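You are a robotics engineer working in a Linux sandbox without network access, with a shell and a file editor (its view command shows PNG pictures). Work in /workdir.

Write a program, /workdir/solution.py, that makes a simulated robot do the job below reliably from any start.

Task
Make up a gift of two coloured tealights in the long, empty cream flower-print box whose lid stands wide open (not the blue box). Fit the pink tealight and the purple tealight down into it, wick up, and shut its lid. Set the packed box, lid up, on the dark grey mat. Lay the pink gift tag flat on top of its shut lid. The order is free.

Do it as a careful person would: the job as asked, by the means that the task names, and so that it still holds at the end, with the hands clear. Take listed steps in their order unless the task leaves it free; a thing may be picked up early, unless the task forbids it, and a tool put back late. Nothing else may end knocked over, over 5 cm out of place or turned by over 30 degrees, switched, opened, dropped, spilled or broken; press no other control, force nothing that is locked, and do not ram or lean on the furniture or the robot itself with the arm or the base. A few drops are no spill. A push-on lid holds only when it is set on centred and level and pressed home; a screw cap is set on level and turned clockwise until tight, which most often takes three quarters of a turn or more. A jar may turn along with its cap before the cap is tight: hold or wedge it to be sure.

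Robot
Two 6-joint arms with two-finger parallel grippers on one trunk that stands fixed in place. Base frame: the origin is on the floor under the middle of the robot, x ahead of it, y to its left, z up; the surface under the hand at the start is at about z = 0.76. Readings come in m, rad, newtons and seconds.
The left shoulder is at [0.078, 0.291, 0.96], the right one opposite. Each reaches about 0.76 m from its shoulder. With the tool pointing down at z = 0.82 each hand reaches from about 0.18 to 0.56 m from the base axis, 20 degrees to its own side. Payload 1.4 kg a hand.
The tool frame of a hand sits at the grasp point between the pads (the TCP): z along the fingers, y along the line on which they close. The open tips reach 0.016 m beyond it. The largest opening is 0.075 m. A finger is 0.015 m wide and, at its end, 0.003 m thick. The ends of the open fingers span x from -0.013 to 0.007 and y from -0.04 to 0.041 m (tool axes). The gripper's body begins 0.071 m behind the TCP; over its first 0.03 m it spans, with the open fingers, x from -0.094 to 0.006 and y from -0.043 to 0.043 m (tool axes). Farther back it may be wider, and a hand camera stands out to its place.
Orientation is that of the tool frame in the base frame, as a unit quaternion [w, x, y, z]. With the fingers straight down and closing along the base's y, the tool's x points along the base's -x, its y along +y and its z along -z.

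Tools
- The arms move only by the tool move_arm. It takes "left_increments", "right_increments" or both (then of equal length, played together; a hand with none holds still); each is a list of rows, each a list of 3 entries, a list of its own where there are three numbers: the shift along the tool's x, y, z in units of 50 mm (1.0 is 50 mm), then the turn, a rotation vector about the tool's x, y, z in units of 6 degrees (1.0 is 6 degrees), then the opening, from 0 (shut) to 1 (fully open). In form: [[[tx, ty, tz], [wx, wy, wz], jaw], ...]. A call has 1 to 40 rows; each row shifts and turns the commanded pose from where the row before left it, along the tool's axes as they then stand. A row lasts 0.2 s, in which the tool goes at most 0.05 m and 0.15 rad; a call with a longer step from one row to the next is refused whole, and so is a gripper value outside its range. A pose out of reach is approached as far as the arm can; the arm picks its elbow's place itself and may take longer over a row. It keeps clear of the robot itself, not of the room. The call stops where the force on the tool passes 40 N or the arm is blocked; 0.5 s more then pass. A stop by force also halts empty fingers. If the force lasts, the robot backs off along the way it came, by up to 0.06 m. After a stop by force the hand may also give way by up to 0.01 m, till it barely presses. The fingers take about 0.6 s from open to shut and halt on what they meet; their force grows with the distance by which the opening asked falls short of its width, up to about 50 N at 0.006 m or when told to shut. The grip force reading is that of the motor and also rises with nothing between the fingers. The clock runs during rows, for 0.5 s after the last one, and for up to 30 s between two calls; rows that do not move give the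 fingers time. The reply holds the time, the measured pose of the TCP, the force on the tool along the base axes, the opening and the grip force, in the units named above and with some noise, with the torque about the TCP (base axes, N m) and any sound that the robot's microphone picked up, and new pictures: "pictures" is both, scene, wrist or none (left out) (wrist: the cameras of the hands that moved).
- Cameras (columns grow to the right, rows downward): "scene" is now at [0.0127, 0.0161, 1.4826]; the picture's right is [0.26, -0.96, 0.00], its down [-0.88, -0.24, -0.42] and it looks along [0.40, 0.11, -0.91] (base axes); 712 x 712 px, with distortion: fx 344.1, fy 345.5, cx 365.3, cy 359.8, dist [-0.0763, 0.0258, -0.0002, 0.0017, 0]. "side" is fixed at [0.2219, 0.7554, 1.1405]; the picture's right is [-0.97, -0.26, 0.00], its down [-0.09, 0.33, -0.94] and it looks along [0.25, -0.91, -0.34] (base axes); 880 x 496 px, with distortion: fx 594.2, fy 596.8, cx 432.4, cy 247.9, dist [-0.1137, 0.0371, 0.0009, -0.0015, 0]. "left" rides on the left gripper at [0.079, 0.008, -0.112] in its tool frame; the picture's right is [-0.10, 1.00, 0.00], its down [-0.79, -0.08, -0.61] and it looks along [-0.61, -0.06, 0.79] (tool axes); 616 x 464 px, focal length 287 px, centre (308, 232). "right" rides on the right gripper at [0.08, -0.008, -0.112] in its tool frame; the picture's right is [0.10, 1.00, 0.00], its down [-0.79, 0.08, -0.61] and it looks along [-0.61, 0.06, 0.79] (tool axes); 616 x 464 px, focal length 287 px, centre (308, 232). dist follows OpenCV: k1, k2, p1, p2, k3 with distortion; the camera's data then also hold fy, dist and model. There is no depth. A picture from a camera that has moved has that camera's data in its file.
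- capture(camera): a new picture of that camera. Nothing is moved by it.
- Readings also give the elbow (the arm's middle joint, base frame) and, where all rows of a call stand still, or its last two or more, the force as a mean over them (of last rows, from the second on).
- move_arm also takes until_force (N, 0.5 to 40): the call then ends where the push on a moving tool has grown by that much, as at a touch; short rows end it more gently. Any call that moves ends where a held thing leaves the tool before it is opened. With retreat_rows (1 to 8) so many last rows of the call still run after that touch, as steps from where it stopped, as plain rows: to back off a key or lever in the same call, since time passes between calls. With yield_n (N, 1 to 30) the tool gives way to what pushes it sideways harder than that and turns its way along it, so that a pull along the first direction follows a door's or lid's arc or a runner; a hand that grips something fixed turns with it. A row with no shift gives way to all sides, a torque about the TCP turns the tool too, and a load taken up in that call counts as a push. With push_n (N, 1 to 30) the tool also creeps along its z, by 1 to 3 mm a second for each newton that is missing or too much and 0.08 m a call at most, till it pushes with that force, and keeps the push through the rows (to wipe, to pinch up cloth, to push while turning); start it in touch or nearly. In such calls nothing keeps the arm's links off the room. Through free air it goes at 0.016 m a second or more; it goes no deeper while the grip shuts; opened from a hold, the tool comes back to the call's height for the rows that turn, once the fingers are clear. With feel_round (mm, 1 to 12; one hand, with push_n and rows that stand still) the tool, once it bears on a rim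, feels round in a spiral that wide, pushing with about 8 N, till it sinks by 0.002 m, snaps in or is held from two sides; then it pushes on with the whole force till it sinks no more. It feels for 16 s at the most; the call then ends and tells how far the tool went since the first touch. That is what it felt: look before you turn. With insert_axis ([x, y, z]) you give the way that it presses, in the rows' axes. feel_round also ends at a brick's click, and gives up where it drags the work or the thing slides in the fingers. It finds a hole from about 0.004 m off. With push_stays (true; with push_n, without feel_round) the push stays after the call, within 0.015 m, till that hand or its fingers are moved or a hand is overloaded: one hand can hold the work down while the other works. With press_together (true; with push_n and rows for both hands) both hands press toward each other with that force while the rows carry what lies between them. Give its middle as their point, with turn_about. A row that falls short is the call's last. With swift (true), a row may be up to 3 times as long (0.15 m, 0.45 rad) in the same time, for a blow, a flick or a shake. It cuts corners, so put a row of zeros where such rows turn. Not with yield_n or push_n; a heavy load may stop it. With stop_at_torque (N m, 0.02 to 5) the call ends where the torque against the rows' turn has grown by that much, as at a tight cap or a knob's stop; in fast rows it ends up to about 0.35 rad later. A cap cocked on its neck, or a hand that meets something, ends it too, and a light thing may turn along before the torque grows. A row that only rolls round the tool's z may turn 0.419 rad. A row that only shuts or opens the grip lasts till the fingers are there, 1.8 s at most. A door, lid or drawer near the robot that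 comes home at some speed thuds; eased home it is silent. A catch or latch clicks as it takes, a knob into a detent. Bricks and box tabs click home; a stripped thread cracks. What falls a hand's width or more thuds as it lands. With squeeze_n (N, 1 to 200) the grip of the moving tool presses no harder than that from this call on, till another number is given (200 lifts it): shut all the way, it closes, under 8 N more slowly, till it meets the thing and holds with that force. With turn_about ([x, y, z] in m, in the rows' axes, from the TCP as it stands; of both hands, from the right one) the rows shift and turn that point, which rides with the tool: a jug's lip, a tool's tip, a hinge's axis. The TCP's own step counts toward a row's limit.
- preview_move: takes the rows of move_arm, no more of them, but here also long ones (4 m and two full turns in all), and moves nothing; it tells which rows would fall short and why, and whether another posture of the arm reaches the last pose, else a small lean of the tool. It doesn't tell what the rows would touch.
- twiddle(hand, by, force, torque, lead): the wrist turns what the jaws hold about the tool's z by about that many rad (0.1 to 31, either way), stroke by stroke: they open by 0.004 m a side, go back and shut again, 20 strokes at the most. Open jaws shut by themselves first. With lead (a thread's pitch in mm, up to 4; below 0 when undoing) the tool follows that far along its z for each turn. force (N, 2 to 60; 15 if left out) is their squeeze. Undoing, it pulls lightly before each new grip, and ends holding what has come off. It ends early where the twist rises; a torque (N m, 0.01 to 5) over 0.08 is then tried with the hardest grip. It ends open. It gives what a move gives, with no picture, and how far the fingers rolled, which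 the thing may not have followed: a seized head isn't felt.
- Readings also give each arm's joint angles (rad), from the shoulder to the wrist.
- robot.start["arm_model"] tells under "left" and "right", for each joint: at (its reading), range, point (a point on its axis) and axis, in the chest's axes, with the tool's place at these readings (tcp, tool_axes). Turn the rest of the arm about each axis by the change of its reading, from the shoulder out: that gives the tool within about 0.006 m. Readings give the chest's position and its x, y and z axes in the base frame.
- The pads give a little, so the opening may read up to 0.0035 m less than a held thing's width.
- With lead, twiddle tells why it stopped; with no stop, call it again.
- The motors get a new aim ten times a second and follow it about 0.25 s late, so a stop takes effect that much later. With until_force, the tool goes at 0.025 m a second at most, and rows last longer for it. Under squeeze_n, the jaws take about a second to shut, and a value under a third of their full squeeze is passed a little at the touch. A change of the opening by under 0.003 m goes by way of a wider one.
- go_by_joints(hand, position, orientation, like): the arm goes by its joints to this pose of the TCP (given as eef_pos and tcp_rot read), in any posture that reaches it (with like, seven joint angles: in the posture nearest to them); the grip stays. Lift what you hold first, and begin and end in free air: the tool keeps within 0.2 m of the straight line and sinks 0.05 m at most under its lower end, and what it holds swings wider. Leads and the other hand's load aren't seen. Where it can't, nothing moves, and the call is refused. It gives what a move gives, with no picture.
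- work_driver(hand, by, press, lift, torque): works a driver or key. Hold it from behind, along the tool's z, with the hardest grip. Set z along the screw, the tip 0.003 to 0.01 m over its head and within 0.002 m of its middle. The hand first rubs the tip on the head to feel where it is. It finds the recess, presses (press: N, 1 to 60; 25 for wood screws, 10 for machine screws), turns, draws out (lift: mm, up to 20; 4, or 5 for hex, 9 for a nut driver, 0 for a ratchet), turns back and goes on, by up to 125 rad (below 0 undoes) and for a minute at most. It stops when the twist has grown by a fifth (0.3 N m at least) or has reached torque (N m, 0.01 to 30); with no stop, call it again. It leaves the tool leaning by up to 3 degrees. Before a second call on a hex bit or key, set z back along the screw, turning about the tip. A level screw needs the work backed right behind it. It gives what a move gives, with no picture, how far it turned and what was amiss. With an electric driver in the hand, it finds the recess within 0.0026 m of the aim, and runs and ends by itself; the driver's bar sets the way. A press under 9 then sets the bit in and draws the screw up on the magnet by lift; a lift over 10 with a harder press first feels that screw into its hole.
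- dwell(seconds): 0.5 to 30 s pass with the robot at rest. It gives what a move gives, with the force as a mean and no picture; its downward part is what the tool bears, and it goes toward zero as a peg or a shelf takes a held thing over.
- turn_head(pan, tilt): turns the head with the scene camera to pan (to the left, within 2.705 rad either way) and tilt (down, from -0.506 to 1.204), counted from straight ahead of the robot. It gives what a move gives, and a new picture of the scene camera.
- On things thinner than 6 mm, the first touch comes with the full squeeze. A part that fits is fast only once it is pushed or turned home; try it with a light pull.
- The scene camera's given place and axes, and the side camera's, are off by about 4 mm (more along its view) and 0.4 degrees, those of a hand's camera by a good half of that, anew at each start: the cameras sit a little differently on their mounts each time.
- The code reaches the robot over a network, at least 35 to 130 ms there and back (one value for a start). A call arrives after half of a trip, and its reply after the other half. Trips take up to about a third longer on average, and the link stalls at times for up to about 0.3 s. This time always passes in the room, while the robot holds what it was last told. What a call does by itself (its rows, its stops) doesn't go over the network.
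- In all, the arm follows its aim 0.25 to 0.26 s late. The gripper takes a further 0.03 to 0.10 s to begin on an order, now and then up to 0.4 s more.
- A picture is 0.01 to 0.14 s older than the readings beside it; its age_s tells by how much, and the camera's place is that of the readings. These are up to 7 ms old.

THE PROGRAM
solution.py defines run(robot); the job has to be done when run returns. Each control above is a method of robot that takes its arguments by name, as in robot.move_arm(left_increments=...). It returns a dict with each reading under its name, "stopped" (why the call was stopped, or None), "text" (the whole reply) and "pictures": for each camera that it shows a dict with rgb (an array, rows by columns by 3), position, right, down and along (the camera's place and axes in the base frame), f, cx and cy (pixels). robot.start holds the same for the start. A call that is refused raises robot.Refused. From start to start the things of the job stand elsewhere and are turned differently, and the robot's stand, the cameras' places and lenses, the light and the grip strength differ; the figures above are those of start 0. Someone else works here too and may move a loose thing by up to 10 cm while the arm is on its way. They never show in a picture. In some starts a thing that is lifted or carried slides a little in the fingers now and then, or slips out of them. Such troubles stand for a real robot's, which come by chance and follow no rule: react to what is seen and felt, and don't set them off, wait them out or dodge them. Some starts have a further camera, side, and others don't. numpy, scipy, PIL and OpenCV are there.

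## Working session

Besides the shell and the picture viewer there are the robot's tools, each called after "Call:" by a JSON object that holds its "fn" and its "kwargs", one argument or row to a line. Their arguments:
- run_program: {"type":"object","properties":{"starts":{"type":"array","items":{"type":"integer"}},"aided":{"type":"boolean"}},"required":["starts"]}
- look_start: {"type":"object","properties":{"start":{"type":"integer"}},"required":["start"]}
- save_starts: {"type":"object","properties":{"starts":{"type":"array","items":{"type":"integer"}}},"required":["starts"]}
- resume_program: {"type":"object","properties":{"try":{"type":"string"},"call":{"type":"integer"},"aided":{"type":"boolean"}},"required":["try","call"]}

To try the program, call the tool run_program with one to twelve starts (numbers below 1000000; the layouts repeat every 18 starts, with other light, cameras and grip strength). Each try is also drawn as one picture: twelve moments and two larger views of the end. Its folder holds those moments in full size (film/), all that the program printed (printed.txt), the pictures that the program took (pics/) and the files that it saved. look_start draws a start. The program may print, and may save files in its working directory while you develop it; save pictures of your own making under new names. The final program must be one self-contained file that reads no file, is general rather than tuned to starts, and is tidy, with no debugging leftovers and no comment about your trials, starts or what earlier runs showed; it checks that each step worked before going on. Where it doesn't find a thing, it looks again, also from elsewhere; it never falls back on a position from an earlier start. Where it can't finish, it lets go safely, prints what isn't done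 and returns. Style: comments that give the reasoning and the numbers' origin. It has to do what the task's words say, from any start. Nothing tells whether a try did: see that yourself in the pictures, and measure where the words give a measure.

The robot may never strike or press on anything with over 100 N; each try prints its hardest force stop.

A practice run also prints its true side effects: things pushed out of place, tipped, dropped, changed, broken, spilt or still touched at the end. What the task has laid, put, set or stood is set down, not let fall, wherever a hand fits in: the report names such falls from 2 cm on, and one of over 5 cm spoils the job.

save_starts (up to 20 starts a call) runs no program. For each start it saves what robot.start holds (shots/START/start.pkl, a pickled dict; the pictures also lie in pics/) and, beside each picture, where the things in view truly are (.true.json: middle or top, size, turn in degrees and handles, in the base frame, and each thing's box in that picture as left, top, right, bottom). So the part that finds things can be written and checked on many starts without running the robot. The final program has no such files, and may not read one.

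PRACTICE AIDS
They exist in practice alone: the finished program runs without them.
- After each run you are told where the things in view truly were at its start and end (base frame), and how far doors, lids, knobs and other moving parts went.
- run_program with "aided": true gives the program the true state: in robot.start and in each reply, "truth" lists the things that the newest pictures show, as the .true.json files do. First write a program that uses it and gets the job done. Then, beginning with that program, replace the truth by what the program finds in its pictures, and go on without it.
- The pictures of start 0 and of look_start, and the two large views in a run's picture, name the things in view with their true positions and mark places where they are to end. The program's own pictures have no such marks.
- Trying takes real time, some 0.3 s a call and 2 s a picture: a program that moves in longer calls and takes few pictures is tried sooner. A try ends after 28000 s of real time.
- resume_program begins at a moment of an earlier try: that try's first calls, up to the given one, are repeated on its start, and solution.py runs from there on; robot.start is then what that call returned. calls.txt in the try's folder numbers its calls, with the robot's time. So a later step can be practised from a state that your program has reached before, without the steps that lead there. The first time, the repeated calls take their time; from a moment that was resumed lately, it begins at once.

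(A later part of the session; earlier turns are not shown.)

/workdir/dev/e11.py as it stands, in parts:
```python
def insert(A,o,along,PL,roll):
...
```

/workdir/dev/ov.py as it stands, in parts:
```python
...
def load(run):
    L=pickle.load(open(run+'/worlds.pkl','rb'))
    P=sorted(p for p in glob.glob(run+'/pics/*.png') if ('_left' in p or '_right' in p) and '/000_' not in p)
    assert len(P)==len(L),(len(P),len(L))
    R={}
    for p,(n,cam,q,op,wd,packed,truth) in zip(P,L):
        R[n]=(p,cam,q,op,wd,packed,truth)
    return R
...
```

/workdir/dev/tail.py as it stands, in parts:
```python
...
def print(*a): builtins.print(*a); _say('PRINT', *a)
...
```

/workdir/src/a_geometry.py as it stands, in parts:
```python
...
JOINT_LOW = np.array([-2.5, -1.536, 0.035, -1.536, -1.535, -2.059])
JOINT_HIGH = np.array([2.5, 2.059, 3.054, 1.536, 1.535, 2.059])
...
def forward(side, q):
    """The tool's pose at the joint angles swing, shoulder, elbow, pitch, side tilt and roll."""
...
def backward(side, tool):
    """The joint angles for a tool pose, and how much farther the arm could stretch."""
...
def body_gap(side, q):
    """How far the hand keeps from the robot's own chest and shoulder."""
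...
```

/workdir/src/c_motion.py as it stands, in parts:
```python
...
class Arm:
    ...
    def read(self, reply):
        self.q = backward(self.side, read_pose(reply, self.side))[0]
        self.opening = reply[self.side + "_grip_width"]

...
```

```bash
cd /workdir && cat src/c_motion.py
```

```text
# ---------------------------------------------------------------------------------------------
# Moving one arm
# ---------------------------------------------------------------------------------------------

class Setback(Exception):
    """A step did not go as planned. The hands are freed and the desk is looked at afresh."""


class Slip(Setback):
    """The held thing has left the fingers. That comes by chance, and is no fault of belief or grip."""


class Arm:
    """Drives an arm along joint readings, ahead of its friction."""

    # By how much each joint trails its command, measured by moving it to and fro.
    FRICTION = np.array([0.003, 0.012, 0.009, 0.006, 0.005, 0.005])

    def __init__(self, robot, side):
        self.robot, self.side = robot, side
        self.read(robot.start)
        self.command = self.q
        self.jaw = 1.0
        self.heard = ""
        self.lost = False

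    def read(self, reply):
        self.q = backward(self.side, read_pose(reply, self.side))[0]
        self.opening = reply[self.side + "_grip_width"]

    def send(self, rows, aim=None, **options):
        """Friction and sag leave the tool up to 0.01 m from its aim; farther off, it is held up."""
        reply = self.robot.move_arm(**{self.side + "_increments": rows}, **options)
        self.read(reply)
        self.heard += str(reply.get("heard", ""))
        miss = np.eye(4) if aim is None else inverse(aim) @ forward(self.side, self.q)
        if reply["stopped"] or np.linalg.norm(miss[:3, 3]) > 0.022 or np.linalg.norm(turn_of(miss)) > 6 * DEG:
            self.command = self.q
            self.lost = "left the tool" in str(reply["stopped"])
            if not reply["stopped"]:
                # Going to where it stands resets the command, as a stop does. It is refused
                # only at the arm's limits, where the robot has done that itself.
                with contextlib.suppress(self.robot.Refused):
                    self.robot.go_by_joints(hand=self.side, position=reply[self.side + "_eef_pos"],
                                            orientation=reply[self.side + "_tcp_rot"],
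                                            like=reply[self.side + "_joint angles"])
            words = f"the {self.side} arm stopped: {reply['stopped'] or 'it fell short'}"
            raise Slip(words) if self.lost else Setback(words)
        return reply

    def grip(self, opening, **options):
        """Five still rows give the jaws the second that they take under a squeeze."""
        self.jaw = float(min(opening / FULL_OPENING, 1))
        self.send([[[0, 0, 0], [0, 0, 0], self.jaw]] * 5, **options)

    def follow(self, path, pressing=False):
        """Each joint's command leads it by three quarters of its friction, which never overshoots."""
        limit = 1.2 * self.FRICTION
        lead, stuck = np.clip(self.command - self.q, -limit, limit), self.q
        rows, last = [], forward(self.side, self.command)
        for q in path:
            way = np.sign(q - stuck) * (np.abs(q - stuck) > 0.0025)
            lead = np.where(way, way * np.maximum(0.75 * self.FRICTION, way * lead), lead)
            stuck = np.where(way, q, stuck)
            for tool in between(last, forward(self.side, q + lead), 0.048):
                step, last = inverse(last) @ tool, tool
                rows.append([(step[:3, 3] / 0.05).tolist(), (turn_of(step) / (6 * DEG)).tolist(), self.jaw])
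                if len(rows) == 40:
                    self.send(rows, last)
                    rows = []
        if rows:
            self.send(rows, last)
        self.command = path[-1] + lead
        if not pressing:    # in free air, half of what is missing is taken for sag and not for friction
            self.command = self.q + np.clip((self.command - self.q + lead) / 2, -limit, limit)


# ---------------------------------------------------------------------------------------------
# Choosing a hand, a grip and a place
# ---------------------------------------------------------------------------------------------

# tool: the tool's pose in the thing's frame. The jaws come at opening, hold width and let go
# to release. press is how far the tips are driven on into the desk.
Grip = namedtuple("Grip", "tool opening width release squeeze press cost")
# place: the thing's pose in its parent's frame (None: the base). approach: the shift from there
# to where the hand first stops and looks.
Goal = namedtuple("Goal", "parent place approach cost")

LOOK_HEIGHT = 0.06      # over a grasp, the whole thing shows between and before the fingers
NEAR_HEIGHT = 0.022     # over a grasp or a goal, nothing touches yet
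LANDING = 0.034         # tealights at this distance from the box's middle leave room for the fingers
INSERT_TILT = 28 * DEG
DRAW_OPENING = 0.02     # two fingertips so far apart keep a drawn tag from turning


def grips_for(name, lid):
    """A lean gives reach; the costs prefer the leans at which the hand is farthest from trouble."""
    if name in LIGHTS:      # at half its height, so that the tips stay off the box's floor
        return [Grip(hand_pose((0.004 * math.tan(lean * DEG), 0, 0.007), 0, lean * DEG),
                     0.054, 2 * LIGHT_RADIUS, 0.0465, 12, 0, ((lean - 15) / 30) ** 2)
                for lean in range(0, 41, 5)]
    if name == "tag":       # 1 mm thick: the tips must sweep the desk, nearly flat on it
        return [Grip(hand_pose((x, 0, 0.0054 * math.sin(lean * DEG)), 0, lean * DEG), 0.066, TAG[1], 0.062,
                     10, 0.004, (lean / 10) ** 2 + (x / 0.025) ** 2)
                for x in (-0.018, 0, 0.018) for lean in (0, 5, 10)]
    if not lid:             # low down, unless the tag lies under a finger
        return [Grip(hand_pose((x, 0, z), yaw, lean * DEG), 0.062, BOX[1], 0.056, 10, 0,
                     (x / 0.06) ** 2 + 200 * (z - 0.007))
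                for x in (-0.06, 0, 0.06) for z in (0.007, 0.012) for yaw in (0, math.pi) for lean in (0, 15, 30)]
    # The open box is pinched by an end wall, farther from the lid the more the hand leans.
    return [Grip(hand_pose((end * (BOX[0] - WALL) / 2, lean * 0.00016, 0.007), 90 * DEG, lean * DEG),
                 0.021, WALL, 0.018, 20, 0, ((lean - 15) / 25) ** 2)
            for end in (1, -1) for lean in range(5, 36, 5)]


def turns_for(name):
    """The turns about its own upright that leave a thing the same."""
    step = 15 if name in LIGHTS else 180 if name == "tag" else 360
    return [pose(turn=Z * angle * DEG) for angle in range(0, 360, step)]


def light_goals(landings, rises):
    """A tealight has 1 mm of play a side, less than the arm's error.

    Tilted along the box, its round low edge enters first and centres it between the walls.
    It is let go 3 mm over the floor, or a little higher where the lower finger needs that, and
    settles some 18 mm beyond that edge. Turned by +90 degrees, the hand has its camera behind
    the lid, which then hides the opening.
    """
    return [Goal("box", pose((x - high * 0.018, 0.001, 0.004 + rise), -Y * high * INSERT_TILT)
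                 @ pose(X * high * LIGHT_RADIUS, Z * turn * DEG), Z * 0.033,
                 200 * rise + 2 * (turn > 0))
            for x in landings for high in (1, -1) for turn in (90, -90) for rise in rises]


def tag_goals():
    """Best along the lid, with the fingers passing down on both sides of the box; else across it."""
    return [Goal("box", pose((x, 0, HINGE[2]), Z * turn * DEG), Z * 0.02, (x / 0.02) ** 2 + (turn % 180 > 0))
            for x in (-0.015, 0, 0.015) for turn in (0, 90, 180, 270)]


def place_of(world, goal):
    """A goal's place in the base frame, and the shift to its approach."""
    parent = np.eye(4) if goal.parent is None else world.thing(goal.parent)
    return parent @ goal.place, parent[:3, :3] @ goal.approach


def strain(world, side, *tools):
    """How near these poses come to the arm's limits; infinite where one is too near for corrections."""
    worst = 0
    for tool in tools:
        q, spare = world.readings(side, tool)
        room = min((q - JOINT_LOW).min(), (JOINT_HIGH - q).min())
        gap = body_gap(side, q) if spare > 0.006 and room > 0.06 else 0
        if gap < 0.012:
            return math.inf
        worst = max(worst, 0.008 / spare + 0.06 / room + 0.008 / gap)
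    return worst


def best_way(world, side, name, ways, opening):
    """Of the ways (tool, shift to its approach, cost, label) the least cost and its label.

    The fingers had better keep well off whatever else is there. A plan must leave them 1.5 mm,
    of which the real hold may use up 1 mm.
    """
    least_gap = 0.0005 if world.holder[name] else 0.0015
    ranked = [(cost + strain(world, side, tool, shifted(tool, approach)), k)
              for k, (tool, approach, cost, _) in enumerate(ways)]
    best = math.inf, None
    for cost, k in sorted(ranked):
        if cost >= best[0]:
            break
        gap = world.gap(apply(ways[k][0], hand_points(opening)), skip=name)
        if gap > least_gap and cost + 0.003 / gap < best[0]:
            best = cost + 0.003 / gap, ways[k][3]
    return best


def best_take(world, side, name, grip):
    """The cost, and the tool's pose in the thing's frame. Tips that sweep may touch what it lies on."""
    place = world.thing(name)
    place = shifted(place, Z * grip.press * (1 + 2 * tilt_of(place)))
    return best_way(world, side, name, [(place @ turn @ grip.tool, Z * LOOK_HEIGHT, grip.cost, turn @ grip.tool)
                                        for turn in turns_for(name)], grip.opening)


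def best_put(world, side, name, grip, goals):
    """The cost, and the goal. Tips that sweep the desk may also touch what the thing is put on."""
    places = [place_of(world, goal) for goal in goals]
    return best_way(world, side, name, [(shifted(place @ grip.tool, Z * grip.press), approach, goal.cost, goal)
                                        for goal, (place, approach) in zip(goals, places)], grip.release)


def takes_for(world, name):
    """Every (cost, side, grip, tool in the thing's frame) by which a thing can be taken."""
    options = [(side, grip, best_take(world, side, name, grip))
               for side in SIDES for grip in grips_for(name, world.lid)]
    return [(cost, side, grip, tool) for side, grip, (cost, tool) in options if cost < math.inf]


def best_carry(world, name, takes, goals):
    """The least cost of taking a thing and putting it at one of the goals, and that take."""
    best = math.inf, None
    for take in sorted(takes, key=lambda take: take[0]):
        if take[0] < best[0]:
            cost = take[0] + best_put(world, take[1], name, take[2], goals)[0]
            if cost < best[0]:
                best = cost, take
    return best


# Where one fingertip of the wide open hand goes to shut the lid: forward and up from the hinge. It
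# comes down behind the lid's stop, follows the lid round at 26 mm and presses 4 mm into its top.
LID_PATH = np.array([(0, -40, 60), (0, -40, 14), (0, -29, 14), (0, -14, 23), (0, 0, 26), (0, 13, 23),
                     (0, 22, 15), (0, 26, 8), (0, 27, 3), (0, 27, -3)]) * 0.001


def best_lid_hand(world):
    """The cost, the side, and the tool's pose in the box's frame with that fingertip at the hinge."""
    box, best = world.thing("box"), (math.inf, None, None)
    for side, x, yaw, lean in itertools.product(SIDES, (0, -0.03, 0.03), (0, math.pi), (5, 15, 25)):
        tool = hand_pose(HINGE + (x, FULL_OPENING / 2, 0.0054 * math.sin(lean * DEG)), yaw, lean * DEG)
        cost = (strain(world, side, *(box @ shifted(tool, LID_PATH[k]) for k in (0, 1, -1)))
                + (x / 0.05) ** 2 + (lean / 40) ** 2)
        if cost < best[0]:
            best = cost, side, tool
    return best


def best_draw(world):
    """The side, the tool on the tag's middle, and the least shift along the desk after which a grip fits."""
    tag, points = world.thing("tag"), thing_points("tag", 0)
    tools = [hand_pose(tag[:3, 3] + Z * 0.0054 * math.sin(lean * DEG), yaw * DEG, -lean * DEG)
             for yaw in range(-90, 91, 30) for lean in (0, 10, 20)]
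    for length, heading in itertools.product((0.03, 0.05, 0.07), (0, 30, -30, 60, -60, 90, -90, 135, -135)):
        shift, future = apply(pose(turn=Z * heading * DEG), X * length), world.fork()
        future.put("tag", shifted(tag, shift), [0] * 7)
        if world.gap(apply(future.thing("tag"), points), skip="tag") > 0.012 and takes_for(future, "tag"):
            ways = [(tool, shift + Z * LOOK_HEIGHT, 0, tool) for tool in tools]
            _, tool, side = min(((*best_way(world, side, "tag", ways, DRAW_OPENING), side) for side in SIDES),
                                key=lambda option: option[0])
            if tool is not None:
                return side, tool, shift
    raise Setback("no hand reaches the tag")


def desk_goals(name, places):
    return [Goal(None, place @ turn, Z * 0.03, 0) for place in places for turn in turns_for(name)]


def mat_goals(mat):
    """Every heading on the mat's middle, or up to 18 mm farther from the chest if that is near."""
    offsets = (0, 0.009, 0.018) if mat[0, 3] < CHEST_PLATE[0] + 0.11 else (0,)
    return [Goal("mat", inverse(mat) @ pose(mat[:3, 3] + (offset, 0, MAT[2]), Z * heading),
                 (offset, 0, 0.03) @ mat[:3, :3], 50 * offset)
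            for offset in offsets for heading in np.arange(0, 360, 15) * DEG]


def box_goals(world, goals, loose):
    """Those of the box's goals where the work that remains can be done, with its cost added.

    A loose thing that no one hand can both take and put needs a stop on the way, which counts
    as much as a very awkward pose. The box must not bar the last way to take a thing.
    """
    free_takes = {name: takes_for(world, name) for name in loose}
    points, result = thing_points("box", world.lid and LID_STOP), []
    for goal in goals:
        future, place = world.fork(), place_of(world, goal)[0]
        future.forget("mat")
        if min(future.gap(apply(place, points), skip="box"), plate_gap(apply(place, points))) < 0.008:
            continue
        future = world.fork()
        future.put("box", place, [0] * 7)
        cost = goal.cost + (best_lid_hand(future)[0] if world.lid else 0)
        for name in loose:
            if cost < math.inf:
                future.put("box", place, [0] * 7, lid=0 if name == "tag" else world.lid)
                places = tag_goals() if name == "tag" else light_goals((LANDING, -LANDING), [0])
                crowded = distance(world.thing(name), place) < 0.17     # the box may be in the way
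                takes = takes_for(future, name) if crowded else free_takes[name]
                direct = best_carry(future, name, takes, places)[0]
                if direct < math.inf or (free_takes[name] and not takes):
                    cost += direct
                else:
                    anyhow = [(4, side, grip, None) for side in SIDES for grip in grips_for(name, 0)[::2]]
                    cost += best_carry(future, name, anyhow, places)[0]
        if cost < math.inf:
            result.append(goal._replace(cost=cost))
    return result


def viewpoints(world, side, point, height):
    """(joint readings, tool) from which the hand's camera has a point before the fingers."""
    found = []
    for yaw, lean, away in itertools.product(range(-150, 181, 30), (-10, 5, 20, 35), (0.09, 0.13, 0.2)):
        # That ray lies 25 degrees over the camera's axis, clear of the fingers.
        tool = hand_pose(point, yaw * DEG, lean * DEG) @ pose((0.22 * away - 0.052, 0, TIP - away))
        x, _, z = apply(tool, hand_points(FULL_OPENING)).min(axis=0)
        if x > CHEST_PLATE[0] and z > TABLE + height and strain(world, side, tool) < 1:
            found.append((world.readings(side, tool)[0], tool))
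    return found
```

```bash
cd /workdir && cat src/d_job.py | head -330
```

```text
# ---------------------------------------------------------------------------------------------
# The job
# ---------------------------------------------------------------------------------------------

HEAD_POSES = ((0, 1.05), (0.45, 1.05), (-0.45, 1.05), (0, 1.2), (0, 0.85))      # pan, tilt
# A search's score for the right thing and for its best rival on the desk lie either side of these.
LEAST_SCORE = {"mat": 0.57, "box": 0.68, "tag": 0.82, "pink": 0.72, "purple": 0.76}
MOST_SURPRISE = 25      # chi-squared; six degrees of freedom pass it once in three thousand
REACH = 0.72            # from a shoulder's axis, with the hand leaning as far as it can
CARRY_HEIGHT = 0.032    # over the flat things on the desk, and low enough for a slip to do no harm
EMPTY_HEIGHT = 0.08     # over the open lid
OPEN_ANGLES = (110, 122, 134)       # degrees at which an open lid may stay once it has swung


def is_good(fit):
    """A thing in its place shows three quarters of its edges or more; one elsewhere, up to a half."""
    return fit.support >= 0.65 and fit.surprise < MOST_SURPRISE


def best_fit(world, view, name):
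    """In a hand's picture edges are sought close by, and also as far off as the belief allows.

    That is at least 20 pixels, some 10 mm. The box's parallel edges are easily confused, so there
    the next best matches are tried too, until one leaves no doubt.
    """
    if view.q is None:
        schedules = [(3, 2, 2, 1.5)] + [(12, 5, 3, 2, 1.5)] * (name == "mat")
        return best_of(world.fit(view, name, reaches) for reaches in schedules)
    far = 20 if name == "fingers" else int(np.clip(3.5 * world.blur(view, name), 20, 90))
    fits = [world.fit(view, name, (6, 4, 3, 2.5))]
    for rank in range(5 if name == "box" else 1):
        fits.append(world.fit(view, name, (far, 9, 5, 3, 2.5), rank))
        if is_good(best_of(fits)) and best_of(fits).support > 0.85:
            break
    return best_of(fits)


def bold(fit):
    """With more freedom, wrong edges are met more easily; such a fit has to be clearly better."""
    return fit._replace(support=fit.support - 0.15)


def best_of(fits):
    return max(fits, key=lambda fit: (is_good(fit), fit.support))


class Job:
    def __init__(self, robot):
        self.robot = robot
        self.arms = {side: Arm(robot, side) for side in SIDES}
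        self.world = World()
        self.calibrated = False
        self.missing = THINGS   # what the last survey did not find
        self.packed = {}        # the tealights seen to sit in the box: their poses in its frame
        self.grip = None        # by which the held thing was taken
        self.origin = None      # where it lay
        self.tried = []         # the hands and grips that have failed since the last good carry
        self.bench = None       # where the open box was set down to be packed
        self.overview = None    # the last picture of the whole desk

    # ----- moving

    def tool(self, side):
        return self.world.tool(side, self.arms[side].q)

    def held(self, side):
        return next((name for name, holder in self.world.holder.items() if holder == side), None)

    def line(self, side, *tools, step, pressing=False):
        """Take the tool straight through these true poses, by step a row."""
        tools = [self.tool(side), *tools]
        path = [self.world.readings(side, tool)[0]
                for a, b in zip(tools, tools[1:]) for tool in between(a, b, step)]
        self.arms[side].follow(np.clip(path, JOINT_LOW + 0.02, JOINT_HIGH - 0.02), pressing)
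        self.world.note_posture(side, self.arms[side].q)

    def travel(self, side, goal):
        """Swing the joints evenly to the goal; rise over what is in the way and swerve round the chest."""
        world, name, start = self.world, self.held(side), self.tool(side)
        points, floor, step = hand_points(self.arms[side].jaw * FULL_OPENING), EMPTY_HEIGHT, 0.04
        if name:
            points = np.vstack([hand_points(self.arms[side].opening),
                                apply(world.hold(name), thing_points(name, world.lid))])
            floor, step = CARRY_HEIGHT, 0.02
        first, last = self.arms[side].q, world.readings(side, goal)[0]
        tools, detours = [], []
        for t in np.linspace(0, 1, 2 + int(np.abs(last - first).max() / (2 * step))):
            tool = world.tool(side, first + (last - first) * t)
            tool[2, 3] = start[2, 3] + (goal[2, 3] - start[2, 3]) * t
            detour = Z * max(0, TABLE + floor - apply(tool, points)[:, 2].min())
            for _ in range(40):     # 12 mm is the arm's error in motion; body_gap has its own on top
                there = shifted(tool, detour)
                cramped = (plate_gap(apply(there, points)) < 0.012
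                           or body_gap(side, world.readings(side, there)[0]) < 0.03)
                if not cramped and world.gap(apply(there, points)) > 0.012:
                    break
                detour = detour + (X if cramped else Z) * 0.005
            tools.append(tool)
            detours.append(detour)
        # A detour also holds for its neighbours, so that the line between two poses cuts no corner.
        tools = [shifted(tool, np.max(detours[max(0, k - 1):k + 2], axis=0)) for k, tool in enumerate(tools)]
        self.line(side, *tools, goal, step=step)

    def park(self, side):
        """Out to its side and 0.2 m over the desk, an arm hides nothing and is clear of the other."""
        swing = SIDES[side] * 70 * DEG
        tool = hand_pose(apply(pose(shoulder(side), Z * swing), X * 0.27), swing, 0)
        if np.linalg.norm(self.tool(side)[:3, 3] - tool[:3, 3]) > 0.03:
            self.travel(side, tool)

    def use(self, side):
        for other in SIDES:
            if other != side:
                self.park(other)

    # ----- seeing

    def hand_view(self, side):
        """A still row lets the arm come to rest, since the picture is older than the readings."""
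        arm = self.arms[side]
        reply = arm.send([[[0, 0, 0], [0, 0, 0], arm.jaw]], pictures="wrist")
        self.world.note_posture(side, arm.q)
        self.world.let_lid_swing()
        return View(side, reply["pictures"][side], arm.q, arm.opening)

    def believe(self, fit):
        """Take a thing's edges into the belief if they are where the belief allows."""
        if is_good(fit):
            self.world = fit.world
        return is_good(fit)

    def refit(self, view, name):
        return self.believe(best_fit(self.world, view, name))

    def lid_fits(self, view, angles):
        """The box fitted with its lid starting from each of these angles, in degrees."""
        for angle in angles:
            world = self.world.fork()
            world.set_lid(angle * DEG)
            yield best_fit(world, view, "box")

    def sightings(self, view, name, centre, reach, least, heading=None):
        """Fits at the places that a search proposes, each as if the thing had been put there anew."""
        camera = self.world.camera(view)
        foot = self.world.thing(name)[2, 3] if name in self.world.anchor else TABLE + PAD / 2
        for score, place in search(view, camera, name, centre, reach, foot, self.world.lid, heading):
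            if score > least and min(distance(place, pose(shoulder(side))) for side in SIDES) < REACH:
                # The search took the height for granted, so slide along the ray to the right one.
                rise = self.world.resting(name, place)[2, 3] - foot
                place[:3, 3] += (place[:3, 3] - camera[:3, 3]) * rise / (foot - camera[2, 3])
                yield best_fit(self.world.supposing(name, place), view, name)

    def locate(self, view, name):
        """Seek a thing where it was, within the 10 cm by which someone may have moved it, and anywhere."""
        # Other round things come near the wax's score where it is overexposed, or seen aslant by a hand.
        least = LEAST_SCORE[name] + 0.18 * (name in LIGHTS and (view.burnt or view.q is not None))
        if name in self.world.anchor:
            place, stay = self.world.thing(name), best_fit(self.world, view, name)
            fits = [stay._replace(support=stay.support + 0.15)]     # a new place must be clearly better
            if stay.support < 0.85 or not is_good(stay):
                # Mat and box may hide each other by half, and close by they have no rivals.
                share = 0.55 if name in ("mat", "box") else 1
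                fits += self.sightings(view, name, place[:2, 3], 0.13, share * least, yaw_of(place))
                fits += [best_fit(self.world.supposing(name, place), view, name)] * (name == "mat")
            if self.believe(best_of(fits)):
                return True
        return any(map(self.believe, self.sightings(view, name, (0.42, 0), 0.62, least)))

    def loosen(self, name, shift, foot=None):
        """Allow for what a touch may have done to a thing, which still lies level on its support."""
        place = self.world.thing(name)
        place = pose((*place[:2, 3], place[2, 3] if foot is None else foot), Z * yaw_of(place))
        self.world.put(name, place, [shift, shift, 0.0007, 0.005, 0.005, shift / 0.08, 0.1])

    def suppose(self, name, shift=(0, 0, 0)):
        """Take a thing to have come to rest somewhere about here, until a picture tells more."""
        self.world = self.world.supposing(name, shifted(self.world.thing(name), shift))

    def see_held(self, view, name):
        """Between flat pads a thing can slide and pivot, but not move along their line."""
        hold, side = self.world.hold(name), self.world.holder[name]
        closing, fits = np.abs(hold[1, :3]), []
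        for slid in (1, 4):
            shift = slid * np.array([0.0015, 0.0015, 0.0025]) * (1 - closing) + 0.0005
            self.world.put(name, hold, [*shift, *(0.02 + slid * 0.06 * closing), 0.1], holder=side)
            fit = best_fit(self.world, view, name)
            fits.append(bold(fit) if slid > 1 and name == "box" else fit)
            if not is_good(fit) and name == "box" and self.lid_open():
                fits += map(bold, self.lid_fits(view, OPEN_ANGLES))
            fit = best_of(fits)
            if self.believe(fit) or fit.seen < 10:      # wholly hidden, it is taken to sit as before
                return True
        if name != "box" or fit.support <= 0.5:
            return False
        self.world = fit.world      # in its own shade, the box shows little more than half of its edges
        return True

    def see_others(self, view, skip):
        """Things seen by the way refine the arm's errors; a wrong match would spoil them, so be strict."""
        for name in THINGS:
            if name != skip and self.world.holder.get(name, "") is None and self.world.blur(view, name) < 8:
                fit = best_fit(self.world, view, name)
                if fit.seen >= 25 and fit.support > 0.8 and fit.surprise < 15:
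                    self.world = fit.world

    def see_wanted(self, view, name, roughly):
        """A small shift is simply followed; a lid may have swung, and a fallen thing may lie aslant."""
        before = self.world.thing(name)
        fits = [best_fit(self.world, view, name)]
        if not is_good(fits[-1]):
            self.loosen(name, 0.005)
            fits.append(best_fit(self.world, view, name))
        if not is_good(fits[-1]) and name == "box" and self.lid_open():
            fits += map(bold, self.lid_fits(view, OPEN_ANGLES))
        if not is_good(fits[-1]) and name not in ("mat", "box"):
            self.world.put(name, before, (0.005, 0.005, 0.005, 0.2, 0.2, 0.1, 0))
            fits.append(best_fit(self.world, view, name))
        fit = best_of(fits)
        found = self.believe(fit) or (roughly and (fit.support > 0.5 or fit.seen < 20))
        return found and distance(before, self.world.thing(name)) < 0.015

    def look(self, side, wanted=None, roughly=False):
        """Update all that the hand's camera shows. The wanted thing must be there, and not have moved.

        Where its rough place will do, it is enough that the picture does not speak against it.
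        """
        view, name = self.hand_view(side), self.held(side)
        if name and not self.see_held(view, name):
            raise Setback(f"the {name} is not seen in the hand")
        self.see_others(view, skip=wanted)
        if wanted and not self.see_wanted(view, wanted, roughly):
            raise Setback(f"the {wanted} is not where it was")
        return view

    def desk_views(self):
        """Pictures of the desk: from the head turned several ways, then from each hand."""
        for pan, tilt in HEAD_POSES:
            view = View("scene", self.robot.turn_head(pan=pan, tilt=tilt)["pictures"]["scene"])
            if (pan, tilt) == HEAD_POSES[0]:
                self.overview = view
            yield view
        for side, sign in SIDES.items():
            for swing, (out, lean) in itertools.product((25, -15, -50), ((0.3, 0), (0.42, 25))):
                tip = apply(pose(shoulder(side), Z * sign * swing * DEG), (out, 0, 0.03))
                self.travel(side, hand_pose(tip, sign * swing * DEG, lean * DEG))
                yield self.hand_view(side)
            self.park(side)

    def survey(self):
        """With both arms out of the way, find everything that is not packed."""
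        for side in SIDES:
            self.park(side)
        self.missing = [name for name in THINGS if name not in self.packed]
        for view in self.desk_views():
            for _ in range(2):      # a thing that is found explains what it hides of the others
                self.missing = [name for name in self.missing if not self.locate(view, name)]
            if not self.missing:
                return
        raise Setback("not found: " + ", ".join(self.missing))

    def doubt(self):
        """Forget what was learnt of arms and cameras, and keep only roughly where the things are."""
        old, self.world, self.calibrated = self.world, World(self.world.lid), False
        for name in THINGS:
            if name in old.anchor:
                self.world = self.world.supposing(name, old.thing(name))

    def calibrate(self, side):
        """The open fingers show the camera's mount, and the level mat shows the joints' offsets.

        Three postures as unlike as can be tell the offsets apart. Until then the hand may be
        0.03 m off, so it keeps well over the desk.
        """
        self.use(side)
        self.arms[side].jaw = 1.0
        for name in ("mat", "tag"):
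            options = viewpoints(self.world, side, self.world.thing(name)[:3, 3], 0.1)
            if options:
                break
        visited, views = [self.arms[side].q], []
        while options and len(views) < 3:
            if len(visited) > len(views) + 3:
                raise Setback(f"the {name} is not where it was")
            q, tool = max(options, key=lambda option: min(np.linalg.norm(option[0] - q) for q in visited))
            visited.append(q)
            self.travel(side, tool)
            view = self.hand_view(side)
            if self.refit(view, name):
                self.see_others(view, skip=name)
                views.append(view)
        # The dark fingers show best where the mat is not behind them.
        for view in sorted(views, key=lambda view: -best_fit(self.world, view, "fingers").support)[:1]:
            self.refit(view, "fingers")

    # ----- handling

    def take(self, side, name, grip, tool):
        """Look twice on the way down, since the thing may be moved until the last moment."""
        arm = self.arms[side]

        def over(height):
            return shifted(self.world.thing(name) @ tool, Z * height)

        self.use(side)
        arm.jaw = grip.opening / FULL_OPENING
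        self.travel(side, over(LOOK_HEIGHT))
        self.look(side, name)
        self.line(side, over(NEAR_HEIGHT), step=0.01)
        self.look(side, name)
        self.settle(side, over(NEAR_HEIGHT))
        self.line(side, over(-grip.press), step=0.005, pressing=grip.press > 0)
        arm.grip(0, squeeze_n=grip.squeeze)
        if abs(arm.opening - grip.width) > 0.004:       # the pads give by up to 3.5 mm
            self.suppose(name)
            raise Setback(f"the {name} is not between the fingers")
        arm.lost = False
        self.grip, self.origin, lifted = grip, self.world.thing(name), over(0.034)
        hold = inverse(self.tool(side)) @ self.world.thing(name) @ tool @ inverse(grip.tool)
        hold[1, 3] = inverse(grip.tool)[1, 3]           # the closing jaws have centred it
        self.world.put(name, hold, [0] * 7, holder=side)
        self.line(side, lifted, step=0.007)
        self.look(side)

    def settle(self, side, tool):
        """Correct a small error while nothing touches; under 1.5 mm the friction makes it a lottery."""
        for _ in range(2):
            error = inverse(self.tool(side)) @ tool
            if np.linalg.norm(error[:3, 3]) > 0.0015 or np.linalg.norm(turn_of(error)) > 1 * DEG:
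                self.line(side, tool, step=0.003)
```

```bash
cd /workdir && cat src/d_job.py | sed -n '331,800p'
```

```text
    def release(self, side, foot):
        """Open a little and draw back: from a tealight along the tilted fingers, else straight up."""
        name = self.held(side)
        self.loosen(name, 0.003, foot)
        self.arms[side].grip(self.grip.release)
        tool = self.tool(side)
        self.line(side, shifted(tool, (-tool[:3, 2] if name in LIGHTS else Z) * 0.05), step=0.01)

    def put(self, side, name, goals):
        """Aim the thing, not the hand: each look shows anew how it sits in the fingers."""
        goal = best_put(self.world, side, name, self.grip._replace(tool=inverse(self.world.hold(name))), goals)[1]
        if goal is None:
            raise Setback(f"the {name} cannot be put down as it is held")
        fine = name in LIGHTS and goal.parent == "box"      # box and tag hide much of what they go on

        def at(shift):
            return shifted(place_of(self.world, goal)[0], shift) @ inverse(self.world.hold(name))

        self.travel(side, at(place_of(self.world, goal)[1]))
        self.look(side, goal.parent, roughly=not fine)
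        near = Z * (NEAR_HEIGHT if name in LIGHTS else 0.01)    # a tealight's goal is 15 mm under the rim
        self.line(side, at(near + Z * 0.006), at(near), step=0.006)
        self.look(side, "box" if fine else None)
        self.settle(side, at(near))
        self.line(side, at(-Z * (0 if fine else 0.001)), step=0.003, pressing=True)
        self.release(side, place_of(self.world, goal)[0][2, 3])
        if goal.parent:
            self.loosen(goal.parent, 0.002)

    def carry(self, name, goals):
        """Carry a thing to the best of the goals and tell by which hand; or to a stop on the way."""
        # One failure may be chance. After more, other grips and the other hand get their turn.
        takes = [(cost + sum(side == hand and 0.5 + np.allclose(tool, way) for hand, way in self.tried[1:]),
                  side, grip, tool) for cost, side, grip, tool in takes_for(self.world, name)]
        take = direct = best_carry(self.world, name, takes, goals)[1]
        if direct is None:
            take, goals = self.plan_stop(name, takes, goals)
        _, side, grip, tool = take
        self.tried.append((side, tool))
        self.take(side, name, grip, tool)
        self.put(side, name, goals)
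        self.tried = []
        return side if direct else None

    def bare_places(self, name):
        """Forty places on the bare desk, near the middle, with room for the fingers round the thing."""
        headings = [0] if name in LIGHTS else range(0, 360 if name == "box" else 180, 30)
        places = [pose((x, y, TABLE), Z * heading * DEG) for x in np.arange(0.24, 0.47, 0.04)
                  for y in np.arange(-0.28, 0.41, 0.04) for heading in headings]
        points = thing_points(name, self.world.lid)
        room = self.overview.room(self.world.camera(self.overview), np.array([apply(p, points) for p in places]))
        places = [place for place, least in zip(places, room.min(axis=1)) if least > 0.022]
        return sorted(places, key=lambda place: distance(place, pose((0.32, 0, 0))))[:40]

    def set_aside(self, name):
        self.carry(name, desk_goals(name, self.bare_places(name)))

    def plan_stop(self, name, takes, goals):
        """The take and the goals for a stop from where a hand can bring the thing to its goals."""
        best = math.inf, None, None
        for place in self.bare_places(name):
            stops = desk_goals(name, [place])
            cost, take = best_carry(self.world, name, takes, stops)
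            if cost < best[0]:
                future = self.world.fork()
                future.put(name, place, [0] * 7)
                cost += best_carry(future, name, takes_for(future, name), goals)[0]
            if cost < best[0]:
                best = cost, take, stops
        if best[1] is None:
            raise Setback(f"no hand can bring the {name} to its place")
        return best[1:]

    def free_hands(self):
        """Set a held thing back where it was taken, open the jaws a little and rise."""
        for side, arm in self.arms.items():
            name = self.held(side)
            if name and self.is_held(side):
                tool = self.origin @ inverse(self.world.hold(name))
                self.travel(side, shifted(tool, Z * 0.03))
                self.line(side, shifted(tool, -Z * 0.001), step=0.004, pressing=True)
                self.release(side, self.origin[2, 3])
            elif name:      # it has slipped out and lies somewhere below
                self.suppose(name)
            if arm.jaw == 0:
                arm.grip(arm.opening + 0.012)

    def is_held(self, side):
        arm = self.arms[side]
        arm.grip(0)
        return not arm.lost and abs(arm.opening - self.grip.width) < 0.004

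    # ----- the steps

    def lid_open(self):
        return self.world.lid != 0

    def in_frame(self, parent, name):
        return inverse(self.world.thing(parent)) @ self.world.thing(name)

    def box_is_set(self):
        """Its middle is well inside the mat, whose half width is 0.05 m, and it stands level."""
        box = self.in_frame("mat", "box")
        return math.hypot(*box[:2, 3]) < 0.03 and tilt_of(box) < 4 * DEG

    def tag_is_laid(self):
        """Its middle is over the inner half of the lid, at the lid's height, and it lies flat."""
        tag = self.in_frame("box", "tag")
        return (abs(tag[0, 3]) < 0.04 and abs(tag[1, 3]) < 0.01 and abs(tag[2, 3] - HINGE[2]) < 0.006
                and tilt_of(tag) < 6 * DEG)

    def set_box(self):
        """On the mat; but where that is too near the chest for the work, the open box goes to the desk."""
        lights = [name for name in LIGHTS if name not in self.packed]
        goals = box_goals(self.world, mat_goals(self.world.thing("mat")), lights + ["tag"])
        if not goals and self.lid_open():
            goals = box_goals(self.world, desk_goals("box", self.bare_places("box")), lights)
        if not goals and distance(self.world.thing("tag"), self.world.thing("mat")) < 0.12:
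            self.set_aside("tag")       # it lies in the box's way
        elif not goals:
            raise Setback("there is no place for the box where the hands can work")
        elif self.carry("box", goals):
            self.bench = self.world.thing("box")

    def inspect(self, *names):
        """Note which of these tealights sit flat on the box's floor.

        Seen aslant over the front wall, one that rides high shows out of line with the walls.
        """
        box, options = self.world.thing("box"), []
        for side in SIDES:
            for q, tool in viewpoints(self.world, side, box[:3, 3], 0.075):
                eye = apply(inverse(box) @ tool, HAND_BALLS[0, :3])
                cost = np.linalg.norm(eye - (0, 0.1, 0.14)) + 0.02 * np.linalg.norm(q - self.arms[side].q)
                options.append((cost, side, tool))
        if not options:
            raise Setback("no hand can look into the box")
        _, side, tool = min(options, key=lambda option: option[0])
        self.use(side)
        self.arms[side].jaw = 1.0
        self.travel(side, tool)
        for name in names:
            self.world.forget(name)
            self.packed.pop(name, None)
        view = self.look(side, "box")
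        box = self.world.thing("box")
        for name in names:
            score, place = search(view, self.world.camera(view), name, box[:2, 3], 0.09, box[2, 3] + WALL, 0)[0]
            self.world.put(name, place, (0.005, 0.003, 0.004, 0.1, 0.1, 0, 0))
            if score < 0.4 or not self.refit(view, name):
                self.world.forget(name)
                continue
            light = self.in_frame("box", name)
            # Within the walls and level on the floor; lying on a wall, that side would be 19 mm higher.
            if np.all(np.abs(light[:3, 3]) < (0.066, 0.005, 0.005)) and tilt_of(light) < 10 * DEG:
                self.packed[name] = light
                self.world.forget(name)

    def pack(self, name):
        if np.all(np.abs(self.in_frame("box", name)[:2, 3]) < np.array(BOX[:2]) / 2):
            self.inspect(name)      # it has slipped into the box, perhaps well
            if name not in self.world.anchor:
                return
        landings = [LANDING, -LANDING]
        for other in self.packed.values():      # a tealight and a finger's room from the other one
            landings = [x for x in (other[0, 3] + 2 * LANDING, other[0, 3] - 2 * LANDING) if abs(x) < 0.05]
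            landings = landings or [-math.copysign(0.05, other[0, 3])]
        if self.carry(name, light_goals(landings, (0, 0.002, 0.004))):
            self.inspect(name, *self.packed)

    def shut_lid(self):
        """One fingertip swings the lid over and presses it home; the other passes before the box."""
        _, side, tool = best_lid_hand(self.world)
        if side is None:
            raise Setback("no hand reaches the lid")
        arm = self.arms[side]

        def at(shift):
            return self.world.thing("box") @ shifted(tool, shift)

        self.use(side)
        arm.jaw = 1.0
        self.travel(side, at(LID_PATH[0]))
        self.look(side, "box")
        self.settle(side, at(LID_PATH[0]))
        self.line(side, at(LID_PATH[1]), step=0.008)
        arm.heard = ""
        self.line(side, *map(at, LID_PATH[2:]), step=0.004, pressing=True)
        if "click" not in arm.heard:
            self.line(side, at(LID_PATH[-1] - Z * 0.004), step=0.002, pressing=True)
        self.line(side, at(LID_PATH[-1] + Z * 0.06), step=0.01)
        # A lid that has not caught may stand anywhere; the angle that fits the picture best tells.
        angles = [0] if "click" in arm.heard else range(0, 136, 15)
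        self.loosen("box", 0.004)
        self.world = best_of(self.lid_fits(self.hand_view(side), angles)).world
        self.loosen("box", 0.002)

    def draw_tag_out(self):
        """The fingertips press on it by 2 mm, some 3 N. It follows them for two thirds of the way."""
        side, tool, shift = best_draw(self.world)
        tool = inverse(self.world.thing("tag")) @ tool

        def at(offset):
            return shifted(self.world.thing("tag") @ tool, offset)

        self.use(side)
        self.arms[side].jaw = DRAW_OPENING / FULL_OPENING
        self.travel(side, at(shift + Z * LOOK_HEIGHT))
        self.look(side, "tag")
        self.line(side, at(Z * 0.012), step=0.01)
        self.line(side, at(-Z * 0.002), at(1.5 * shift - Z * 0.002), step=0.005, pressing=True)
        self.line(side, at(1.5 * shift + Z * 0.03), step=0.01)
        self.suppose("tag", shift)

    def lay_tag(self):
        """A tag that was moved or has slipped out may lie where no grip fits, or lean on the box.

        Leaning by over 15 degrees across its width, it slips under the lower fingertip.
        """
        tag, free = self.world.thing("tag"), takes_for(self.world, "tag")
        if tag[2, 3] > TABLE + MAT[2] - 0.002 and (not free or abs(tag[2, 1]) > math.sin(15 * DEG)):
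            self.set_aside("box")
            self.suppose("tag")
            self.survey()
            self.set_aside("tag")
        elif not free:
            self.draw_tag_out()
        elif side := self.carry("tag", tag_goals()):
            self.look(side, "tag")

    def to_do(self):
        """What is still to be done, in order: (words, step)."""
        missing = [name for name in THINGS
                   if name in self.missing or not (name in self.world.anchor or name in self.packed)]
        if missing:
            return [("finding the " + ", ".join(missing), self.survey)]
        at_hand = self.bench is not None and distance(self.bench, self.world.thing("box")) < 0.02
        steps = [("bringing the open box within reach", self.set_box, at_hand or not self.lid_open())]
        steps += [(f"packing the {name} tealight", lambda name=name: self.pack(name), name in self.packed)
                  for name in LIGHTS]
        steps += [("shutting the lid", self.shut_lid, not self.lid_open()),
                  ("setting the box on the mat", self.set_box, self.box_is_set()),
                  ("laying the tag on the lid", self.lay_tag, self.tag_is_laid())]
        return [(words, step) for words, step, done in steps if not done]


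def run(robot):
    job = Job(robot)
    setbacks = 0
    for _ in range(40):
        try:
            job.free_hands()
            if setbacks == 3:       # three in a row are no chance, so the belief is at fault
                job.doubt()
            job.survey()
            if not job.calibrated:
                for side in SIDES:
                    job.calibrate(side)
                job.calibrated = True
                job.survey()
            steps = job.to_do()
            if not steps:
                print("The gift is made up.")
                return
            steps[0][1]()
            setbacks = 0
        except Slip as slip:
            print("Looking afresh:", slip)
            job.tried, setbacks = [], 0
        except (Setback, robot.Refused) as setback:
            print("Looking afresh:", setback)
            setbacks += 1
            if setbacks == 6:
                break
    for step in (job.free_hands, lambda: job.park("left"), lambda: job.park("right")):
        try:
            step()
        except (Setback, robot.Refused) as setback:
            print("While letting go:", setback)
    print("Not done:", "; ".join(words for words, _ in job.to_do()))
```

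```bash
cd /workdir && ls runs/049_start324 && tail -14 runs/049_start324/calls.txt | cut -c1-600; grep -n "TEXT\|!!" runs/049_start324/out.txt | cut -c1-400; cat dev/tail.py | head -120
```

```text
calls.txt
film
film.png
out.txt
pics
printed.txt
solution.py
worlds.pkl
109 299.5 s move_arm
110 300.2 s move_arm
111 302.6 s move_arm
112 303.4 s move_arm
113 304.6 s move_arm
114 306.3 s move_arm
115 308.1 s move_arm
116 308.9 s move_arm
117 318.3 s move_arm
118 323.7 s move_arm
119 324.5 s go_by_joints
120 325.9 s move_arm
121 326.9 s turn_head
122 329.3 s turn_head
187:   !! 93 click None
188:   TEXT 93 heard: click


# ===== DEV LOGGING (not part of the final program)
import pickle, time, traceback, builtins
np.set_printoptions(precision=1, suppress=True, linewidth=220)
_OUT = open('out.txt', 'w'); _LOG = []; _ST = {'t': 0, 'n': 0, 'truth': None, 'job': None}
def _say(*a): _OUT.write(' '.join(map(str, a)) + '\n'); _OUT.flush()
def print(*a): builtins.print(*a); _say('PRINT', *a)
class _Robot:
    def __init__(s, r): s.r = r; s.start = r.start; s.Refused = r.Refused
    def __getattr__(s, k):
        def f(**kw):
            o = getattr(s.r, k)(**kw); _ST['n'] += 1; _ST['t'] = o.get('t', _ST['t']); _ST['o'] = o
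            if o.get('pictures'): _ST['truth'] = o.get('truth')
            if o.get('heard') or o.get('stopped'): _say('   !!', _ST['n'], o.get('heard'), o.get('stopped'))
            for l in o.get('text', '').split('\n'):
                if not l.startswith(('left_', 'right_', 'chest', 't:', 'head', 'left joints', 'right joints', 'picture')) and l.strip(): _say('   TEXT', _ST['n'], l[:250])
            return o
        return f
def _wrap(cls, name, before=None, after=None):
    f = getattr(cls, name)
    def g(s, *a, **k):
        b = before(s, *a, **k) if before else None
        r = f(s, *a, **k)
        if after: after(s, r, b, *a, **k)
        return r
    setattr(cls, name, g)
for _n in ('survey', 'calibrate', 'set_box', 'pack', 'inspect', 'shut_lid', 'lay_tag', 'release', 'plan_stop'):
    _wrap(Job, _n, lambda s, *a, _n=_n, **k: _say(f"== {_n} {[x for x in a if isinstance(x,str)]} call {_ST['n']} t={_ST['t']:.0f}"))
_wrap(Job, 'take', lambda s, side, name, grip, tool: _say(f"== take {side} {name} lean {math.degrees(math.acos(-grip.tool[2,2])):.0f} at {grip.tool[:3,3]*1000} call {_ST['n']}"))
_wrap(Job, 'put', lambda s, side, name, goals: _say(f"== put {side} {name} call {_ST['n']}"))
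def _line(s, r, b, side, *tools, **k):
    T = s.tool(side); G = tools[-1]
    _say(f"   {_ST['n']} line {side[0]} to {G[:3,3]*1000} err {(T[:3,3]-G[:3,3])*1000} rot {turn_of(T@inverse(G))/DEG} f {_ST['o'][side+'_ft_force']} w {s.arms[side].opening}")
_wrap(Job, 'line', None, _line)
_wrap(Arm, 'grip', lambda s, *a, **k: forward(s.side, s.q), lambda s, r, b, *a, **k: _say(f"   {_ST['n']} grip {a} -> {s.opening} moved {(forward(s.side, s.q) - b)[:3,3]*1000} f {_ST['o'][s.side+'_ft_force']}"))
def _truth(name, near):
    n = {'mat': 'piercing mat', 'box': 'flowered gift box', 'tag': 'chipboard tag'}.get(name, 'tealight')
    c = [t for t in _ST['truth'] or [] if t['name'] == n and 'centre' in t]
    if not c: return ''
    t = min(c, key=lambda t: np.linalg.norm(np.array(t['centre'][:2]) - near[:2, 3]))
    return f"truth-est {(np.r_[t['centre'][:2], t['foot_top_z'][0]] - near[:3,3])*1000} tilt {t.get('tilt')}"
_best_fit = best_fit
def best_fit(s, view, name):
    r = _best_fit(s, view, name)
    r.seen >= 10 and _say(f"      fit {_ST['n']} {view.camera} {name} {r.support:.2f}/{r.seen} s{r.surprise:.0f}" + ('' if name == 'fingers' else
      f" d {(r.world.thing(name)[:3,3]-s.thing(name)[:3,3])*1000} at {r.world.thing(name)[:3,3]*1000} tilt {tilt_of(r.world.thing(name))/DEG:.1f}" + (f" yaw {yaw_of(r.world.thing(name))/DEG:.1f}" if name not in LIGHTS else '') + (f" lid {r.world.lid/DEG:.0f}" if name == 'box' else '') + ' ' + _truth(name, r.world.thing(name))) + ('' if is_good(r) else ' BAD'))
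    return r
_search = search
def search(view, cam, kind, *a, **k):
    r = _search(view, cam, kind, *a, **k); _say(f"      search {kind}", *[f"{s:.2f}@{p[0,3]:.3f},{p[1,3]:.3f}" for s, p in r]); return r
def _keep(s, r, b, *a, **k): _LOG.append((_ST['n'], r.camera, r.q, r.opening, s.world.fork().__dict__, dict(s.packed), _ST['truth']))
_wrap(Job, 'hand_view', None, _keep)
_wrap(Job, 'inspect', None, lambda s, r, b, *a: _say('   packed', {k: (v[:3, 3] * 1000, round(tilt_of(v) / DEG, 1)) for k, v in s.packed.items()}))
_run = run
def run(robot):
    t0 = time.process_time()
    try: _run(_Robot(robot))
    except Exception: _say(traceback.format_exc()); raise
    finally: _say(f"END t={_ST['t']:.0f} cpu={time.process_time()-t0:.0f}"); pickle.dump(_LOG, open('worlds.pkl', 'wb'))
```

```bash
cd /workdir && ls runs/049_start324/film runs/049_start324/pics | head -80 | tr '\n' ' '; cat > /tmp/l324.py <<'E'
import pickle, numpy as np, sys
sys.path.insert(0,'/workdir')
exec(open('/workdir/src/a_geometry.py').read())
np.set_printoptions(precision=3, suppress=True, linewidth=200)
L=pickle.load(open('/workdir/runs/049_start324/worlds.pkl','rb'))
for e in L[-4:]:
    print(e[0], e[1], e[2], forward(e[1], e[2])[:3,3], backward(e[1], forward(e[1], e[2]))[1], body_gap(e[1], e[2]))
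print(JOINT_LOW, JOINT_HIGH)
E
python3 /tmp/l324.py
```

```text
runs/049_start324/film: 00_0s.png 01_20s.png 02_53s.png 03_78s.png 04_96s.png 05_123s.png 06_148s.png 07_189s.png 08_217s.png 09_258s.png 10_318s.png 11_329s.png  runs/049_start324/pics: 000_left.json 000_left.png 000_right.json 000_right.png 000_scene.json 000_scene.png 000_side.json 000_side.png 004_scene.json 004_scene.png 007_left.json 007_left.png 011_left.json 011_left.png 014_left.json 014_left.png 021_right.json 021_right.png 025_right.json 025_right.png 028_right.json 028_right.png 031_scene.json 031_scene.png 034_left.json 034_left.png 036_left.json 036_left.png 043_left.json 043_left.png 048_left.json 048_left.png 050_left.json 050_left.png 059_scene.json 059_scene.png 061_right.json 061_right.png 064_right.json 064_right.png 071_right.json 071_right.png 074_right.json 074_right.png 076_right.json 076_right.png 083_right.json 083_right.png 086_scene.json 086_scene.png 088_left.json 088_left.png 090_left.json 090_left.png 097_left.json 097_left.png 101_left.json 101_left.png 103_left.json 103_left.png 109_left.json 109_left.png 111_scene.json 111_scene.png 113_left.json 105 right [ 0.377  0.479  1.947  0.664 -0.001  0.299] [ 0.351 -0.171  0.806] 0.17671613608016978 0.10565836960423827
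108 right [ 1.205  1.149  0.644  1.266 -0.007 -1.904] [0.293 0.197 0.834] 0.0104856545103017 0.04296167429429036
110 right [ 1.201  1.234  0.54   1.32  -0.039 -1.908] [0.291 0.197 0.816] 0.0057907494362872125 0.03593094210070211
116 right [ 1.18   1.223  0.375  1.394 -0.074 -1.926] [0.302 0.212 0.865] 0.0011646661147102222 0.07037584282239552
[-2.5   -1.536  0.035 -1.536 -1.535 -2.059] [2.5   2.059 3.054 1.536 1.535 2.059]
```

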